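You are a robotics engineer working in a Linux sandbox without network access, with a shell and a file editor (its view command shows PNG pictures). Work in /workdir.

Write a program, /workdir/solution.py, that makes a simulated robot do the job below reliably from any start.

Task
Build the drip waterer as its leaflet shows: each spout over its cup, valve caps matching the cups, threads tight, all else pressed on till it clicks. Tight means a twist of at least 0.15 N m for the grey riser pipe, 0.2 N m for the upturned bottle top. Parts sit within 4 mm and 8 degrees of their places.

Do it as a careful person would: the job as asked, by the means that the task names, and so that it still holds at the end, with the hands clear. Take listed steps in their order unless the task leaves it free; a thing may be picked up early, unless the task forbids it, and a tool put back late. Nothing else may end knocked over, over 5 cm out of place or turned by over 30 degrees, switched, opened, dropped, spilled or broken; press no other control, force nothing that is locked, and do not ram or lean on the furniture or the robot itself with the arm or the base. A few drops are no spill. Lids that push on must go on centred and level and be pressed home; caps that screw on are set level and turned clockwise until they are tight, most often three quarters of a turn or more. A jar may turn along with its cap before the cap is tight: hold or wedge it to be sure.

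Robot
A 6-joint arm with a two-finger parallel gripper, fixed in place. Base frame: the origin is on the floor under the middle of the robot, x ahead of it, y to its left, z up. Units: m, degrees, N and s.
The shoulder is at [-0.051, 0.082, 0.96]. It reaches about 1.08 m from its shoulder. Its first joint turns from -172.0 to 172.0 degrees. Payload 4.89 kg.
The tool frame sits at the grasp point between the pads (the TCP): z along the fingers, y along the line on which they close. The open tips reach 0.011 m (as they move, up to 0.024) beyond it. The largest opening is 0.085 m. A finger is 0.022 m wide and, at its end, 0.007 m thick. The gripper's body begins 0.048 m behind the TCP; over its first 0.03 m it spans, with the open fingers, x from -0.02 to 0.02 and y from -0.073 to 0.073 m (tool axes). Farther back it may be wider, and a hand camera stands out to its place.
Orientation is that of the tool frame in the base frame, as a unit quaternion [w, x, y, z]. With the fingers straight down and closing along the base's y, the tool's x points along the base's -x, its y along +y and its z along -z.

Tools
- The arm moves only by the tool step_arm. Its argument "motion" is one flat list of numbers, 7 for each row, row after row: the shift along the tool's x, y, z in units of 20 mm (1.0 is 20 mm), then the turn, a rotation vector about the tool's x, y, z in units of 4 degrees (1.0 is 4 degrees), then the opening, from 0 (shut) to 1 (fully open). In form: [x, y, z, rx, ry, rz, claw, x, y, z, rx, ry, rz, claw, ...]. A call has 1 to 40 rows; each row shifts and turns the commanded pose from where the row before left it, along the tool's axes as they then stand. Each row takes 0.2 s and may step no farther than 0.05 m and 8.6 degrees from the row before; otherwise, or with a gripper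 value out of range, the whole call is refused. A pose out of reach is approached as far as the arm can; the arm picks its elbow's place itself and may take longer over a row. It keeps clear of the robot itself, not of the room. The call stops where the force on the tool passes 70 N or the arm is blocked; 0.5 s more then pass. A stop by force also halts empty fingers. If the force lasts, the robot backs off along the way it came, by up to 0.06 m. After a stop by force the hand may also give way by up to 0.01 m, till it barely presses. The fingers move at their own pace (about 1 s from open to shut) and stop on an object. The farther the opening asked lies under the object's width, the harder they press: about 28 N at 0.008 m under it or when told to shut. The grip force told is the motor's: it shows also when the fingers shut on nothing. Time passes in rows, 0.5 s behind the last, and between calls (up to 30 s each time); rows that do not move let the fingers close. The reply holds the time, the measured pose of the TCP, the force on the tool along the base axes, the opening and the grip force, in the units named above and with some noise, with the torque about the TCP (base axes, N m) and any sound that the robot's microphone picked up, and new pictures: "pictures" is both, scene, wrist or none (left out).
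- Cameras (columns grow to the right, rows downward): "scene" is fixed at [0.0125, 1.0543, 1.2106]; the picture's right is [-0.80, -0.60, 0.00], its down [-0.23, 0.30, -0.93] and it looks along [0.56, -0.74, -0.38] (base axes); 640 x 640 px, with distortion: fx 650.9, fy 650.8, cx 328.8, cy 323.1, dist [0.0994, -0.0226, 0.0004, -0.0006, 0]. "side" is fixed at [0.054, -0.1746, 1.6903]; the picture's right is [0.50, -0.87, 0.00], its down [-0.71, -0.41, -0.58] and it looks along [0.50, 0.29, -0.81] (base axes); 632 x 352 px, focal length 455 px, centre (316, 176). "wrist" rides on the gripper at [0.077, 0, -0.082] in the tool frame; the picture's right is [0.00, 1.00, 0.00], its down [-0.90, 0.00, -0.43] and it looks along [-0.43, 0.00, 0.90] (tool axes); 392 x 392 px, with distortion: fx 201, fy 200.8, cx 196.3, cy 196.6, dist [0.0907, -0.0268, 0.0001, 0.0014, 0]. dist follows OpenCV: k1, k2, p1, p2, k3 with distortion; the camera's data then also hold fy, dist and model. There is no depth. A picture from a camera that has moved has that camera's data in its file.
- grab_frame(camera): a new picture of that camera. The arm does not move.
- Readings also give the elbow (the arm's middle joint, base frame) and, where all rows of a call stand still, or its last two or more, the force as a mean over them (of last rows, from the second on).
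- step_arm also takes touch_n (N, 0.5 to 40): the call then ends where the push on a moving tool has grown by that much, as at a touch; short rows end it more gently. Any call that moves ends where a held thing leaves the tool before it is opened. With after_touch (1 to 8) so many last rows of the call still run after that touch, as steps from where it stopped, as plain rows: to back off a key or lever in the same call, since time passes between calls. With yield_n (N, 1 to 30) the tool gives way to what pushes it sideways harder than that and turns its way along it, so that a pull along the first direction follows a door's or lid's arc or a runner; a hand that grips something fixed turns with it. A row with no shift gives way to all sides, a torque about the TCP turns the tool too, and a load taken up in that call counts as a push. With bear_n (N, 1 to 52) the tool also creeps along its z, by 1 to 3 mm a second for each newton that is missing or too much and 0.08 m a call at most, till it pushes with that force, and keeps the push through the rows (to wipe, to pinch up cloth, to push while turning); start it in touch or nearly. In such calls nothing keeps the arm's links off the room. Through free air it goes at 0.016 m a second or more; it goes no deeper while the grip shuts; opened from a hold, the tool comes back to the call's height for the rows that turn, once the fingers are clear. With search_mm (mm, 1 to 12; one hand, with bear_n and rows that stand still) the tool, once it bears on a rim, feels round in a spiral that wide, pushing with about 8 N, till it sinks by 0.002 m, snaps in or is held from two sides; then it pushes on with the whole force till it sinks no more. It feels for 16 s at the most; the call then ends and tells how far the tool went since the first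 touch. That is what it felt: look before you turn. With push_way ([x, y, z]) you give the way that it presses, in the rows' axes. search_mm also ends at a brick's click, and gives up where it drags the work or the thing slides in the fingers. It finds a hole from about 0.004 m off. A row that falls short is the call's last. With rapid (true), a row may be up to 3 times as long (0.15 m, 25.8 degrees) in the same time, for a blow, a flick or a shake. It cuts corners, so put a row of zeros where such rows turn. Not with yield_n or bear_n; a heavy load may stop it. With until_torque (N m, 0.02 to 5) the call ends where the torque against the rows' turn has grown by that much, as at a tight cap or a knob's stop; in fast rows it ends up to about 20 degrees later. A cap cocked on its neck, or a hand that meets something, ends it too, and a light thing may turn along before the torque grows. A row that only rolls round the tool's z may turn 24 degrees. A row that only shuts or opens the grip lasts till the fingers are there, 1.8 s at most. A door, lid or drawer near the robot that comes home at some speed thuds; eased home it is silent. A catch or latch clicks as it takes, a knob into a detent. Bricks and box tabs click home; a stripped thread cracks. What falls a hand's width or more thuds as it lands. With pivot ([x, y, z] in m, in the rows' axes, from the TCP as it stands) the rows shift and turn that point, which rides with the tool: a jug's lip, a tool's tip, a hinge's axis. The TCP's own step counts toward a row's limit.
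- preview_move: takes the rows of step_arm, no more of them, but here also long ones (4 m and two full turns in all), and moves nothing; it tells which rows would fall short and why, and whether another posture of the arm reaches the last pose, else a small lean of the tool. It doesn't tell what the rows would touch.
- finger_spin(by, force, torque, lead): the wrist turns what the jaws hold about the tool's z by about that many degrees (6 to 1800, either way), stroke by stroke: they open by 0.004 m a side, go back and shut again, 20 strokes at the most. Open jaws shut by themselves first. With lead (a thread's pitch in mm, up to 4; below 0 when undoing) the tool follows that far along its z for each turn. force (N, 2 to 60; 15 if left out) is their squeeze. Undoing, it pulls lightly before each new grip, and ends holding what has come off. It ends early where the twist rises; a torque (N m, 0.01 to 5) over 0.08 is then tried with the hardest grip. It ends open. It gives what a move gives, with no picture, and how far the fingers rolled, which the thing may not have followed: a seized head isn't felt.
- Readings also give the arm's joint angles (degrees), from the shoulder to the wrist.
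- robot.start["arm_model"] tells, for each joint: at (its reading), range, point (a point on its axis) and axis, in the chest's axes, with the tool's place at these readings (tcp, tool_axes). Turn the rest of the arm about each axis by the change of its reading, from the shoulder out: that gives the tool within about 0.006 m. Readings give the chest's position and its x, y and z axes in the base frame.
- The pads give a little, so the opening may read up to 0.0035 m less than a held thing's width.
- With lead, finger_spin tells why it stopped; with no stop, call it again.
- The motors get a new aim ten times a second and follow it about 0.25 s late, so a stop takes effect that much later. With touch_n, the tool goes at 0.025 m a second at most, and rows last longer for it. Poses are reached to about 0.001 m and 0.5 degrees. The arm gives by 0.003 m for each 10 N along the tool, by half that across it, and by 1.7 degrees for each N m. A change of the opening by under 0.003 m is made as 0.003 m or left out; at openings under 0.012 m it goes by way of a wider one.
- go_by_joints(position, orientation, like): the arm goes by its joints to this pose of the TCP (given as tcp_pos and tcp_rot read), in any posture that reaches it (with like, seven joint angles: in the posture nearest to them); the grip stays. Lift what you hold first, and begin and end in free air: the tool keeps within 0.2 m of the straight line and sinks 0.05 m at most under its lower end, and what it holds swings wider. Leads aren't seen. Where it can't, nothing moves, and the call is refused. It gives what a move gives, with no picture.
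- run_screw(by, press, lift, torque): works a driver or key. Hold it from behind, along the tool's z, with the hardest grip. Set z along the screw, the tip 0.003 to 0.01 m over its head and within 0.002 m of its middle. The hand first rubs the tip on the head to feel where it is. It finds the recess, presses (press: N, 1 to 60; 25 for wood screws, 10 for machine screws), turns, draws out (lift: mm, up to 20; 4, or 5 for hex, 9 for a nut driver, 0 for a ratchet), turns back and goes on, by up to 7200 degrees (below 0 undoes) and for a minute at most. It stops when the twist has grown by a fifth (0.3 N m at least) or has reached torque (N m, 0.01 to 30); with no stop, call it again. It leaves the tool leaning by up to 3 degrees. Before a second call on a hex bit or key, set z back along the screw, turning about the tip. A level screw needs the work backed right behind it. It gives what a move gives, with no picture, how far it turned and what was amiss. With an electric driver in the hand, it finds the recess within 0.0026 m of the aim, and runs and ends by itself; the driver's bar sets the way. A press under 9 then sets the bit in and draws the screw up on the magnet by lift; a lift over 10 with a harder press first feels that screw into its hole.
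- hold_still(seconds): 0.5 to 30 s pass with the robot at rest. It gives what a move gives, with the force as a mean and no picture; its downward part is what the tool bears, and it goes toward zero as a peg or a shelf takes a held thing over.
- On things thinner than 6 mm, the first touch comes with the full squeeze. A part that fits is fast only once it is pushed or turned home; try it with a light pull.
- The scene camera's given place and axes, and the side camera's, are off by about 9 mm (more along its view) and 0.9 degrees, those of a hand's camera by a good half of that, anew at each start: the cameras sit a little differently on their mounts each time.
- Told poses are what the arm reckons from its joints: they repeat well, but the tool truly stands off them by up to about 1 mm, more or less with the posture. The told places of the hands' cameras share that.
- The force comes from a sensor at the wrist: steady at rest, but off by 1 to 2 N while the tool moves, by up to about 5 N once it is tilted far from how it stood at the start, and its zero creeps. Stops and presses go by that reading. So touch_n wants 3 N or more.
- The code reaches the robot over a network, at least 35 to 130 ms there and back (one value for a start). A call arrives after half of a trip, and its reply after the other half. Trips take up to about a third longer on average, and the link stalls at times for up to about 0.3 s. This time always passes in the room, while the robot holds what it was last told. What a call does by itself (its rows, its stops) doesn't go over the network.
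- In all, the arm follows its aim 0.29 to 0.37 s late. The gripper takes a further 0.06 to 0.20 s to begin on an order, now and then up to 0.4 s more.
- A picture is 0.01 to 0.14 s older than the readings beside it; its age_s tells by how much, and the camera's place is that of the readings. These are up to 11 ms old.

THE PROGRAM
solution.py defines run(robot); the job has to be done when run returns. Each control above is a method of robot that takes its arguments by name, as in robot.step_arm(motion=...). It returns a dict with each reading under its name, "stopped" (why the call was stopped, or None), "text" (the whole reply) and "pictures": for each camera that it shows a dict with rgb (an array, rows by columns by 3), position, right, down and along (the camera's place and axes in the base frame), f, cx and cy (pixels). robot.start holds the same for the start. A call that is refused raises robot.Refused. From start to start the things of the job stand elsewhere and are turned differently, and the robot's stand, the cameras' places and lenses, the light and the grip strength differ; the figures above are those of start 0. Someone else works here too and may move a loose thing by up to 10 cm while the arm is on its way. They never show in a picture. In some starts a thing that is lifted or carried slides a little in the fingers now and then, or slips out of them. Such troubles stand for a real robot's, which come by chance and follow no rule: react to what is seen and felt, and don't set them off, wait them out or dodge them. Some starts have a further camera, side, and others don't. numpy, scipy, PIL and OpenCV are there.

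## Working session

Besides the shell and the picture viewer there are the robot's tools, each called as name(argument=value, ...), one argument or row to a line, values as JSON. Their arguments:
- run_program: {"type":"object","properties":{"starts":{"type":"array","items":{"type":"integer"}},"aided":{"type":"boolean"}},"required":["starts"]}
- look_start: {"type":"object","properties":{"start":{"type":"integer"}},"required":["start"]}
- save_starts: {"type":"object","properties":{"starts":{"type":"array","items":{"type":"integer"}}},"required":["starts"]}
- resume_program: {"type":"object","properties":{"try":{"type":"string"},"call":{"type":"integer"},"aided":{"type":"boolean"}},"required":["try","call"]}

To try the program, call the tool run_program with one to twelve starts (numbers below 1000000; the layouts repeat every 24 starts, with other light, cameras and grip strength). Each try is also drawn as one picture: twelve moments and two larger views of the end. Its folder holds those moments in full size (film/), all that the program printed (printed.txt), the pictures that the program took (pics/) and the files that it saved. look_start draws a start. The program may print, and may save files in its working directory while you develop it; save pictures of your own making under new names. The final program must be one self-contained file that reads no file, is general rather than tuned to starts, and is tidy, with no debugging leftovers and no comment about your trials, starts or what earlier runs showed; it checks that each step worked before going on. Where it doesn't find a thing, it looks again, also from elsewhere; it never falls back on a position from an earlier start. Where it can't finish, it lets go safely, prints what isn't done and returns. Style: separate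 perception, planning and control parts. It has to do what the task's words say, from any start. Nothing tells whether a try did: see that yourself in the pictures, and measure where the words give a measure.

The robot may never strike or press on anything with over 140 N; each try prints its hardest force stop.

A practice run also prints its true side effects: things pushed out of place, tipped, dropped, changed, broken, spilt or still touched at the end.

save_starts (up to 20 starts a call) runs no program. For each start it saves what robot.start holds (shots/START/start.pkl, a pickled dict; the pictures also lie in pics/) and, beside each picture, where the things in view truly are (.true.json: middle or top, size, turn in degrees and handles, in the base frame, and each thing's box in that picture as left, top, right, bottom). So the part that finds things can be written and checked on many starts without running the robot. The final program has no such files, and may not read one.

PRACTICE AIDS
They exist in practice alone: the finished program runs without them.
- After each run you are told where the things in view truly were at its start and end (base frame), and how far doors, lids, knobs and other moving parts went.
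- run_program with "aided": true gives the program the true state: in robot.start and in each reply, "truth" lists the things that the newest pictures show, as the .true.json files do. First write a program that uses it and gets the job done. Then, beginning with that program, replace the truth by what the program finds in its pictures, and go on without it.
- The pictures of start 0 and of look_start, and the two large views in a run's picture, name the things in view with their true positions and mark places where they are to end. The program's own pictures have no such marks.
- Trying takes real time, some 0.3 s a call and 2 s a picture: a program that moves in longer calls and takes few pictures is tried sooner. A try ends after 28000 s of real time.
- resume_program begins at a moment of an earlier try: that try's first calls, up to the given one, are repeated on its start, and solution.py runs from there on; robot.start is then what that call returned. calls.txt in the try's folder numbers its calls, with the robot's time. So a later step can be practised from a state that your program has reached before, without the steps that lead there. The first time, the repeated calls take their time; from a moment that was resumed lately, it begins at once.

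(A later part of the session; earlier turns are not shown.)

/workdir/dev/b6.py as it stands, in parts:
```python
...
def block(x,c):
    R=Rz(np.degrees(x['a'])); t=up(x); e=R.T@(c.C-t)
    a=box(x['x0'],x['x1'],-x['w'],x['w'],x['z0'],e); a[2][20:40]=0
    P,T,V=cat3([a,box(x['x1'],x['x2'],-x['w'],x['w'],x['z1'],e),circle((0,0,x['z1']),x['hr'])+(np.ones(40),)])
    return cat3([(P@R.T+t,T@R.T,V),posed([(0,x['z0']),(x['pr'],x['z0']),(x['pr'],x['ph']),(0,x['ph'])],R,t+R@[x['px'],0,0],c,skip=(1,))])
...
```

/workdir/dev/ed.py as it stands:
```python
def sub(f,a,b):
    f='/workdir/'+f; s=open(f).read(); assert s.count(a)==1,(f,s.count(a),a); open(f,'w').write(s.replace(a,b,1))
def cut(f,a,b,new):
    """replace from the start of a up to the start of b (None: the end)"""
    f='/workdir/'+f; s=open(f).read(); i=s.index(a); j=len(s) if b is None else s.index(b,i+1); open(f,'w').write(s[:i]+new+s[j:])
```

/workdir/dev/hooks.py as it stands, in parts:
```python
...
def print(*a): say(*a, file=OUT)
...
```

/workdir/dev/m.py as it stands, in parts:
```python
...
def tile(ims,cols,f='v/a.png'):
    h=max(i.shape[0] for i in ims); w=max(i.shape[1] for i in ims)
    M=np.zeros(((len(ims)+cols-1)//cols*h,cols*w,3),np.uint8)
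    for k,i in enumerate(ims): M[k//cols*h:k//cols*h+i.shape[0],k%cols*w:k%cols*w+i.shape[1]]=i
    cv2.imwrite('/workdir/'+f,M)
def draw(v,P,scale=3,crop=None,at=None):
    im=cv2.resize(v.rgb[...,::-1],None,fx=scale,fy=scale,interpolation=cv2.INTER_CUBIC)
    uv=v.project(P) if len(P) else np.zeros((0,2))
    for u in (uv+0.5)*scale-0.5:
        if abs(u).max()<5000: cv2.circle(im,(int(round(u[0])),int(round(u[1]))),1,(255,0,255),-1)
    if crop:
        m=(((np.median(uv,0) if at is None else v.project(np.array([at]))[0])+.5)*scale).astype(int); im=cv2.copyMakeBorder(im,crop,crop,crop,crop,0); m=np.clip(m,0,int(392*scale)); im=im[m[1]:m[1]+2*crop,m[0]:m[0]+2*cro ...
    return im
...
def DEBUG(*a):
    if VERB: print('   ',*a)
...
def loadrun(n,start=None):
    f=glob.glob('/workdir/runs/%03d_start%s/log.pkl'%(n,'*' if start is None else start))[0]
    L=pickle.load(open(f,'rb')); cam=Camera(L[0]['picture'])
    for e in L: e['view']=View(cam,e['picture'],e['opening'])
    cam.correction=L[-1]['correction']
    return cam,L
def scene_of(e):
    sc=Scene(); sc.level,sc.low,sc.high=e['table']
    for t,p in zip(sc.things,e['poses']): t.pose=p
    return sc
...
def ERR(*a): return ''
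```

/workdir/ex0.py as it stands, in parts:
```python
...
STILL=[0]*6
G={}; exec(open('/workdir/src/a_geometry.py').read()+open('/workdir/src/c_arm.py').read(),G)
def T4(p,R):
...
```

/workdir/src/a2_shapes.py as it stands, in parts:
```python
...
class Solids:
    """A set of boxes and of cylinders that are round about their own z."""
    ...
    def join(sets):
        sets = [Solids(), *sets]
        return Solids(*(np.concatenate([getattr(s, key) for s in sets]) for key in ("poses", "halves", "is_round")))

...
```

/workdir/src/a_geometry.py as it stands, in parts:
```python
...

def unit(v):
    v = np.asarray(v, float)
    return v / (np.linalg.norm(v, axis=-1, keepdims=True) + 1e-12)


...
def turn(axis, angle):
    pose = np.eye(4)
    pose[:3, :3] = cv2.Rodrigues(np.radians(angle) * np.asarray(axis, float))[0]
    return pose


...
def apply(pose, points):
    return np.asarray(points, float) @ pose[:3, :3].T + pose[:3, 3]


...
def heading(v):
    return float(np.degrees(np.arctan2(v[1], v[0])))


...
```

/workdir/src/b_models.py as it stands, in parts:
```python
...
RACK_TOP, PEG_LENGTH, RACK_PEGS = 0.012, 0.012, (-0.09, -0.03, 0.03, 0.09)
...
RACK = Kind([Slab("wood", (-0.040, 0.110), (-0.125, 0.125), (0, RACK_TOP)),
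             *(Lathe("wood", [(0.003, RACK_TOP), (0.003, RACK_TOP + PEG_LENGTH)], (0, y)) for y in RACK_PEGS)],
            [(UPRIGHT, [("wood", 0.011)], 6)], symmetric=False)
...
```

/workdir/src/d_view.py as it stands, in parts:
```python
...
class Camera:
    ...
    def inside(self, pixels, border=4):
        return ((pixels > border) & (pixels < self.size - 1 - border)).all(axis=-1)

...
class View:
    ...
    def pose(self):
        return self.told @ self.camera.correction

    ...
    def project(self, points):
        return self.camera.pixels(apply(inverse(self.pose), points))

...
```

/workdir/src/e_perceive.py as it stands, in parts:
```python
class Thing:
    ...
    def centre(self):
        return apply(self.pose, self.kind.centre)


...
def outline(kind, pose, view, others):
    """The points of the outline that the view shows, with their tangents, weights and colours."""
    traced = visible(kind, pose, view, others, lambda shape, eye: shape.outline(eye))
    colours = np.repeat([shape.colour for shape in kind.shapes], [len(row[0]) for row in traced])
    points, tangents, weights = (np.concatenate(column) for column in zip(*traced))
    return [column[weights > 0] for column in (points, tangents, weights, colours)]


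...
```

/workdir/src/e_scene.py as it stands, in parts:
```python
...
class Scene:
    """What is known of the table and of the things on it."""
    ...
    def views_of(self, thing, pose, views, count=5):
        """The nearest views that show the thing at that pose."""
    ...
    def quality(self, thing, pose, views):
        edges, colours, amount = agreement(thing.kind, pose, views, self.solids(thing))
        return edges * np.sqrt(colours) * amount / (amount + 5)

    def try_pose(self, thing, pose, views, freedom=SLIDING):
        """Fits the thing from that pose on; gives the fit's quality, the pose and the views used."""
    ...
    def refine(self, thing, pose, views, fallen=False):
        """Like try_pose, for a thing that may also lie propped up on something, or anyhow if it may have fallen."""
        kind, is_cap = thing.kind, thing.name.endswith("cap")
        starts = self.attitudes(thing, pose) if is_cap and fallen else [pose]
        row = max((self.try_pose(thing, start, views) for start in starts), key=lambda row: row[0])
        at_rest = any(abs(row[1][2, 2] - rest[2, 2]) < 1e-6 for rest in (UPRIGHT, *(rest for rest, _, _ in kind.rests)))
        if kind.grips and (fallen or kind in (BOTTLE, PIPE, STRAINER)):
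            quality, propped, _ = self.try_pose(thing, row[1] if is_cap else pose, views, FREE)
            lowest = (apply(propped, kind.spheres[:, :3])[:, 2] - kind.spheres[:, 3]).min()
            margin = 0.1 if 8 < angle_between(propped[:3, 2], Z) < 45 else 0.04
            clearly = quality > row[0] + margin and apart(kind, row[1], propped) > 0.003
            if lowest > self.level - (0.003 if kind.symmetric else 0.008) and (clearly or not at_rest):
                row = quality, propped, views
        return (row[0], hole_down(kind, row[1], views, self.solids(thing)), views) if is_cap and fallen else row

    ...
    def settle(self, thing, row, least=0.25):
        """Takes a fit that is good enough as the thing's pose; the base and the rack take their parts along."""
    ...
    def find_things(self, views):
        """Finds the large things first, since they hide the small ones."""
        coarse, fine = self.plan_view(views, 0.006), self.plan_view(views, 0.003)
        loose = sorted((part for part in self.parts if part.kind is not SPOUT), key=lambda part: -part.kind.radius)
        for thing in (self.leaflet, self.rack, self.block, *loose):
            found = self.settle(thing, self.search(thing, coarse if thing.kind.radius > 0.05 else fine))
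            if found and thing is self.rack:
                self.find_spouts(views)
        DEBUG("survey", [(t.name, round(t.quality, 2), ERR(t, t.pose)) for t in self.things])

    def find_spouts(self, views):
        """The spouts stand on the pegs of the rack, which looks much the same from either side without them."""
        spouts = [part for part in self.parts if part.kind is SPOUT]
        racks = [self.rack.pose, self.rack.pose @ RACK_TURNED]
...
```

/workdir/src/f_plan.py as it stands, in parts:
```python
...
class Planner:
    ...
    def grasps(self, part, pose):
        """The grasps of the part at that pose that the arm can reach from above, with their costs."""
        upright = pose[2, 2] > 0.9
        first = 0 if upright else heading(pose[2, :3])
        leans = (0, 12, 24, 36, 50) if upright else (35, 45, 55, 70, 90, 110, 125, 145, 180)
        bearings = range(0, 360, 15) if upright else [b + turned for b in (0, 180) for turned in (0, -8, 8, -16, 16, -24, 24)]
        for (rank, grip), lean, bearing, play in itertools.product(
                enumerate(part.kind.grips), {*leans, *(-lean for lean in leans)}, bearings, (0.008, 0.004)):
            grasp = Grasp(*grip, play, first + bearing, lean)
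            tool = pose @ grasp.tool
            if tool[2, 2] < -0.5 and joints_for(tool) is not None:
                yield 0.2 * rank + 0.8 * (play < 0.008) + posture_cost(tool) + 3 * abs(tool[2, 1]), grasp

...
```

View /workdir/v/a.png

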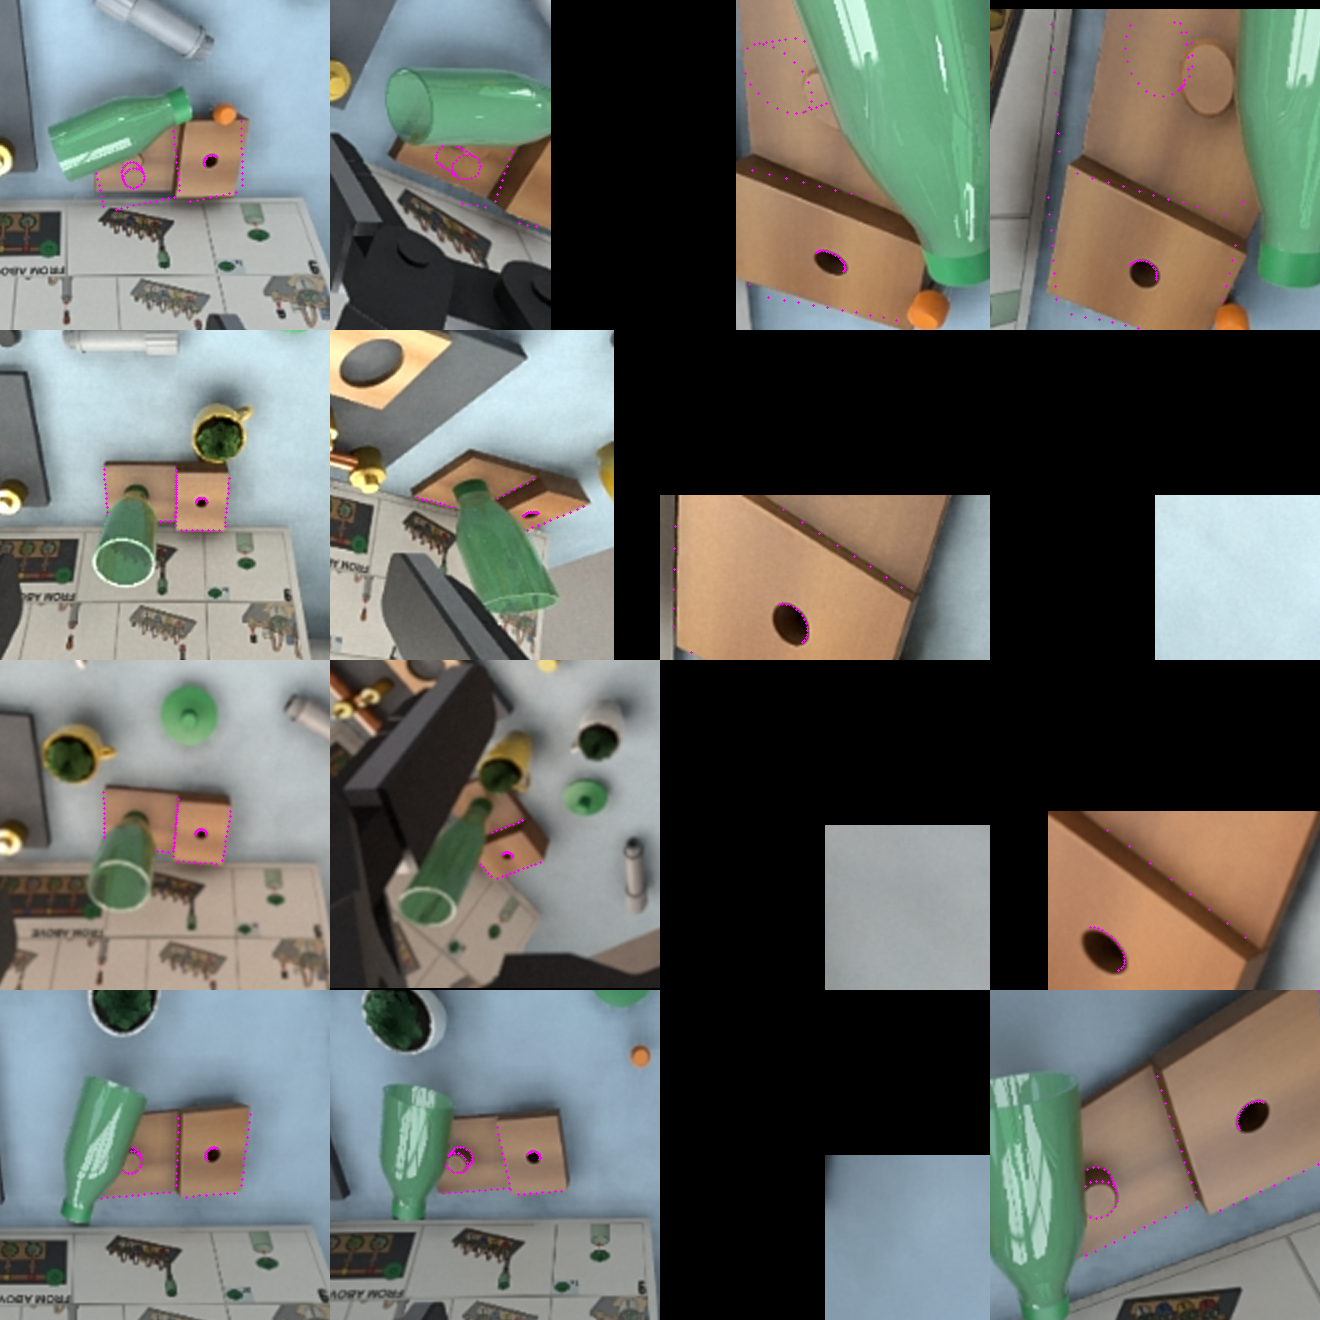

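```bash
cd /workdir && python - <<'E'
exec(open('dev/ed.py').read())
sub('src/e_scene.py','''        """Finds the large things first, since they hide the small ones."""
''','''        """Finds the large things first, since they hide the small ones, and the block anew behind the bottle."""
''')
sub('src/e_scene.py','''                self.find_spouts(views)
        DEBUG''','''                self.find_spouts(views)
        if self.block.pose is not None:
            starts = [self.block.pose @ turn(Z, yaw) for yaw in (0, -10, 10, -20, 20)]
            near = self.views_of(self.block, self.block.pose, views)
            self.settle(self.block, max((self.try_pose(self.block, pose, near) for pose in starts), key=first))
        DEBUG''')
sub('src/a_geometry.py','''def unit(v):''','''def first(row):
    return row[0]


def unit(v):''')
E
sed -i 's/key=lambda row: row\[0\])/key=first)/' src/*.py
sed -i 's/first = 0 if upright/ahead = 0 if upright/; s/play, first + bearing/play, ahead + bearing/' src/f_plan.py
cat > dev/t5.py <<'E'
exec(open('/workdir/dev/m.py').read())
exec(open('/workdir/dev/hooks.py').read().split('def true_centre')[1].join(['def true_centre','']).split('class Spy')[0])
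for a in sys.argv[1:]:
    r,s=map(int,a.split(':'))
    cam,L=loadrun(r,s); n=[i for i,e in enumerate(L) if e['poses'][4] is not None][0]
    TRUTH=[t for e in L[:n] for t in e['truth']]
    V=[e['view'] for e in L[:n]]; sc=Scene(); sc.level,sc.low,sc.high=L[n]['table']; sc.base.pose=L[n]['poses'][0]; sc.base.quality=sc.quality(sc.base,sc.base.pose,sc.views_of(sc.base,sc.base.pose,V))
    t0=time.time(); sc.find_things(V); print(s,'%.0fs'%(time.time()-t0),' '.join('%s %.2f'%(t.name.split()[-1][:3],t.quality) for t in sc.things),'block yaw',round(heading(sc.block.pose[:3,0])))
    for t in sc.parts:
        e=ERR(t,t.pose)
        if e and (e=='NONE' or max(abs(float(x)) for x in e.split('[')[1].split(']')[0].split())>2.5): print('    ',t.name,e)
E
python dev/t5.py 21:5 21:6 21:7 21:8 21:9 21:10 21:11 21:12 21:13 21:14 21:15 21:16 22:29 22:32 22:35 22:38; grep -h survey runs/021_start8/debug.txt | grep -o "spout\", 0...." 
```

```text
5 7s bas 0.80 lea 0.57 rac 0.42 blo 0.77 cup 0.66 cup 0.62 cup 0.68 cup 0.62 cap 0.84 cap 0.81 cap 0.86 cap 0.74 spo 0.72 spo 0.73 spo 0.79 spo 0.81 cap 0.78 pip 0.65 str 0.76 top 0.82 lid 0.79 block yaw 90
6 6s bas 0.76 lea 0.55 rac 0.42 blo 0.76 cup 0.60 cup 0.52 cup 0.58 cup 0.52 cap 0.69 cap 0.74 cap 0.78 cap 0.69 spo 0.58 spo 0.62 spo 0.70 spo 0.70 cap 0.45 pip 0.55 str 0.60 top 0.79 lid 0.72 block yaw 90
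     drain cap ERR [ -2.5 365.4   0.2] tilt 0/0
7 6s bas 0.76 lea 0.58 rac 0.51 blo 0.91 cup 0.71 cup 0.74 cup 0.60 cup 0.56 cap 0.88 cap 0.82 cap 0.86 cap 0.66 spo 0.72 spo 0.78 spo 0.75 spo 0.70 cap 0.85 pip 0.70 str 0.66 top 0.64 lid 0.84 block yaw 91
8 6s bas 0.78 lea 0.54 rac 0.52 blo 0.91 cup 0.62 cup 0.67 cup 0.64 cup 0.59 cap 0.83 cap 0.82 cap 0.86 cap 0.79 spo 0.52 spo 0.29 spo 0.29 spo 0.25 cap 0.79 pip 0.68 str 0.73 top 0.64 lid 0.83 block yaw 89
     red cup's spout ERR [ 4.6  0.1 -0.5] tilt 0/1 yaw -9.8
     yellow cup's spout ERR [11.6 -4.7 -0.5] tilt 0/1 yaw 0.7
     blue cup's spout ERR [10.7 -3.6 -0.5] tilt 0/1 yaw -0.8
     white cup's spout ERR [ 9.9 -2.2 -0.5] tilt 0/1 yaw 0.1
9 6s bas 0.77 lea 0.59 rac 0.41 blo 0.82 cup 0.63 cup 0.66 cup 0.63 cup 0.55 cap 0.83 cap 0.83 cap 0.84 cap 0.71 spo 0.73 spo 0.77 spo 0.73 spo 0.74 cap 0.76 pip 0.64 str 0.69 top 0.74 lid 0.83 block yaw 91
10 6s bas 0.78 lea 0.56 rac 0.45 blo 0.82 cup 0.63 cup 0.62 cup 0.66 cup 0.64 cap 0.85 cap 0.80 cap 0.87 cap 0.66 spo 0.72 spo 0.76 spo 0.77 spo 0.70 cap 0.65 pip 0.58 str 0.81 top 0.71 lid 0.83 block yaw 90
11 7s bas 0.81 lea 0.59 rac 0.48 blo 0.84 cup 0.62 cup 0.71 cup 0.63 cup 0.57 cap 0.81 cap 0.81 cap 0.53 cap 0.80 spo 0.74 spo 0.77 spo 0.79 spo 0.76 cap 0.66 pip 0.61 str 0.74 top 0.74 lid 0.80 block yaw 90
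12 5s bas 0.79 lea 0.58 rac 0.54 blo 0.82 cup 0.63 cup 0.57 cup 0.63 cup 0.60 cap 0.86 cap 0.82 cap 0.72 cap 0.81 spo 0.64 spo 0.31 spo 0.27 spo 0.28 cap 0.72 pip 0.62 str 0.68 top 0.79 lid 0.80 block yaw 90
     yellow cup's spout ERR [15.6 -2.7 -0.4] tilt 0/1 yaw -0.1
     blue cup's spout ERR [13.2 -3.8 -0.4] tilt 0/1 yaw 2.1
     white cup's spout ERR [11.6 -3.  -0.4] tilt 0/1 yaw -0.5
13 7s bas 0.80 lea 0.45 rac 0.46 blo 0.87 cup 0.60 cup 0.62 cup 0.64 cup 0.61 cap 0.83 cap 0.80 cap 0.80 cap 0.73 spo 0.71 spo 0.73 spo 0.76 spo 0.78 cap 0.74 pip 0.65 str 0.68 top 0.66 lid 0.78 block yaw 92
14 6s bas 0.78 lea 0.63 rac 0.39 blo 0.77 cup 0.63 cup 0.54 cup 0.55 cup 0.52 cap 0.82 cap 0.76 cap 0.79 cap 0.76 spo 0.65 spo 0.63 spo 0.71 spo 0.70 cap 0.67 pip 0.63 str 0.73 top 0.70 lid 0.73 block yaw 101
15 7s bas 0.76 lea 0.49 rac 0.44 blo 0.86 cup 0.55 cup 0.57 cup 0.57 cup 0.50 cap 0.75 cap 0.80 cap 0.81 cap 0.71 spo 0.67 spo 0.70 spo 0.72 spo 0.77 cap 0.67 pip 0.63 str 0.66 top 0.57 lid 0.79 block yaw 86
     blue cup ERR [ 0.4  4.9 -0.3] tilt 0/0 yaw 32.4
16 6s bas 0.81 lea 0.64 rac 0.45 blo 0.84 cup 0.64 cup 0.70 cup 0.69 cup 0.57 cap 0.85 cap 0.83 cap 0.86 cap 0.75 spo 0.74 spo 0.78 spo 0.81 spo 0.79 cap 0.81 pip 0.61 str 0.66 top 0.81 lid 0.79 block yaw 94
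     red cup ERR [ 2.7  0.5 -0.5] tilt 0/0 yaw -4.8
29 6s bas 0.79 lea 0.49 rac 0.35 blo 0.75 cup 0.63 cup 0.56 cup 0.66 cup 0.62 cap 0.80 cap 0.80 cap 0.83 cap 0.72 spo 0.67 spo 0.67 spo 0.67 spo 0.75 cap 0.72 pip 0.59 str 0.76 top 0.80 lid 0.79 block yaw 90
32 6s bas 0.77 lea 0.53 rac 0.43 blo 0.88 cup 0.66 cup 0.66 cup 0.60 cup 0.62 cap 0.84 cap 0.81 cap 0.87 cap 0.76 spo 0.68 spo 0.72 spo 0.77 spo 0.80 cap 0.78 pip 0.69 str 0.75 top 0.66 lid 0.80 block yaw 89
35 6s bas 0.78 lea 0.57 rac 0.48 blo 0.80 cup 0.65 cup 0.64 cup 0.64 cup 0.55 cap 0.81 cap 0.81 cap 0.53 cap 0.78 spo 0.71 spo 0.76 spo 0.76 spo 0.75 cap 0.65 pip 0.60 str 0.74 top 0.76 lid 0.78 block yaw 90
38 6s bas 0.80 lea 0.59 rac 0.41 blo 0.81 cup 0.66 cup 0.61 cup 0.62 cup 0.59 cap 0.85 cap 0.82 cap 0.84 cap 0.84 spo 0.70 spo 0.66 spo 0.73 spo 0.73 cap 0.76 pip 0.66 str 0.78 top 0.76 lid 0.77 block yaw 101
spout", 0.69,
spout", 0.72,
spout", 0.78,
spout", 0.81,
```

```bash
cd /workdir && python - <<'E'
exec(open('dev/ed.py').read())
sub('src/b_models.py','''RACK_TOP + PEG_LENGTH)], (0, y)) for y in RACK_PEGS)],''','''RACK_TOP + PEG_LENGTH)], (0, y), trust=0)
               for y in RACK_PEGS)],''')
E
python dev/t5.py 21:8 21:12 21:5 21:14 22:29
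```

```text
8 7s bas 0.78 lea 0.54 rac 0.82 blo 0.91 cup 0.62 cup 0.67 cup 0.64 cup 0.59 cap 0.83 cap 0.82 cap 0.86 cap 0.79 spo 0.69 spo 0.72 spo 0.78 spo 0.81 cap 0.79 pip 0.68 str 0.73 top 0.64 lid 0.83 block yaw 89
12 6s bas 0.79 lea 0.58 rac 0.82 blo 0.82 cup 0.63 cup 0.57 cup 0.63 cup 0.60 cap 0.86 cap 0.82 cap 0.72 cap 0.81 spo 0.64 spo 0.58 spo 0.72 spo 0.80 cap 0.72 pip 0.62 str 0.68 top 0.79 lid 0.80 block yaw 90
5 7s bas 0.80 lea 0.57 rac 0.81 blo 0.77 cup 0.66 cup 0.62 cup 0.68 cup 0.62 cap 0.84 cap 0.81 cap 0.86 cap 0.74 spo 0.72 spo 0.73 spo 0.79 spo 0.81 cap 0.78 pip 0.65 str 0.76 top 0.82 lid 0.79 block yaw 90
14 6s bas 0.78 lea 0.63 rac 0.69 blo 0.77 cup 0.63 cup 0.54 cup 0.55 cup 0.52 cap 0.82 cap 0.76 cap 0.79 cap 0.76 spo 0.65 spo 0.63 spo 0.71 spo 0.70 cap 0.67 pip 0.63 str 0.73 top 0.70 lid 0.73 block yaw 101
29 7s bas 0.79 lea 0.49 rac 0.77 blo 0.75 cup 0.63 cup 0.56 cup 0.66 cup 0.62 cap 0.80 cap 0.80 cap 0.83 cap 0.72 spo 0.66 spo 0.68 spo 0.68 spo 0.75 cap 0.72 pip 0.59 str 0.76 top 0.80 lid 0.79 block yaw 90
```

```bash
cd /workdir && cat > dev/t6.py <<'E'
exec(open('/workdir/dev/m.py').read())
cam,L=loadrun(21,5); n=[i for i,e in enumerate(L) if e['poses'][4] is not None][0]
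sc=scene_of(L[n]); b=sc.parts[-2]; P=b.pose; ims=[]
for e in L:
    v=e['view']; u=v.project(b.centre[None])
    if cam.inside(u,40)[0] and np.linalg.norm(v.eye-b.centre)<0.5 and e['call']<510:
        im=draw(v,apply(P,outline(b.kind,P,v,Solids())[0]),1.5,110,b.centre).copy(); cv2.putText(im,'#%d'%e['call'],(4,14),0,0.45,(0,255,255),1); ims.append(im)
print(len(ims)); ims=ims[::max(1,len(ims)//24+1)]
tile(ims,6)
E
python dev/t6.py
```

```text
28
```

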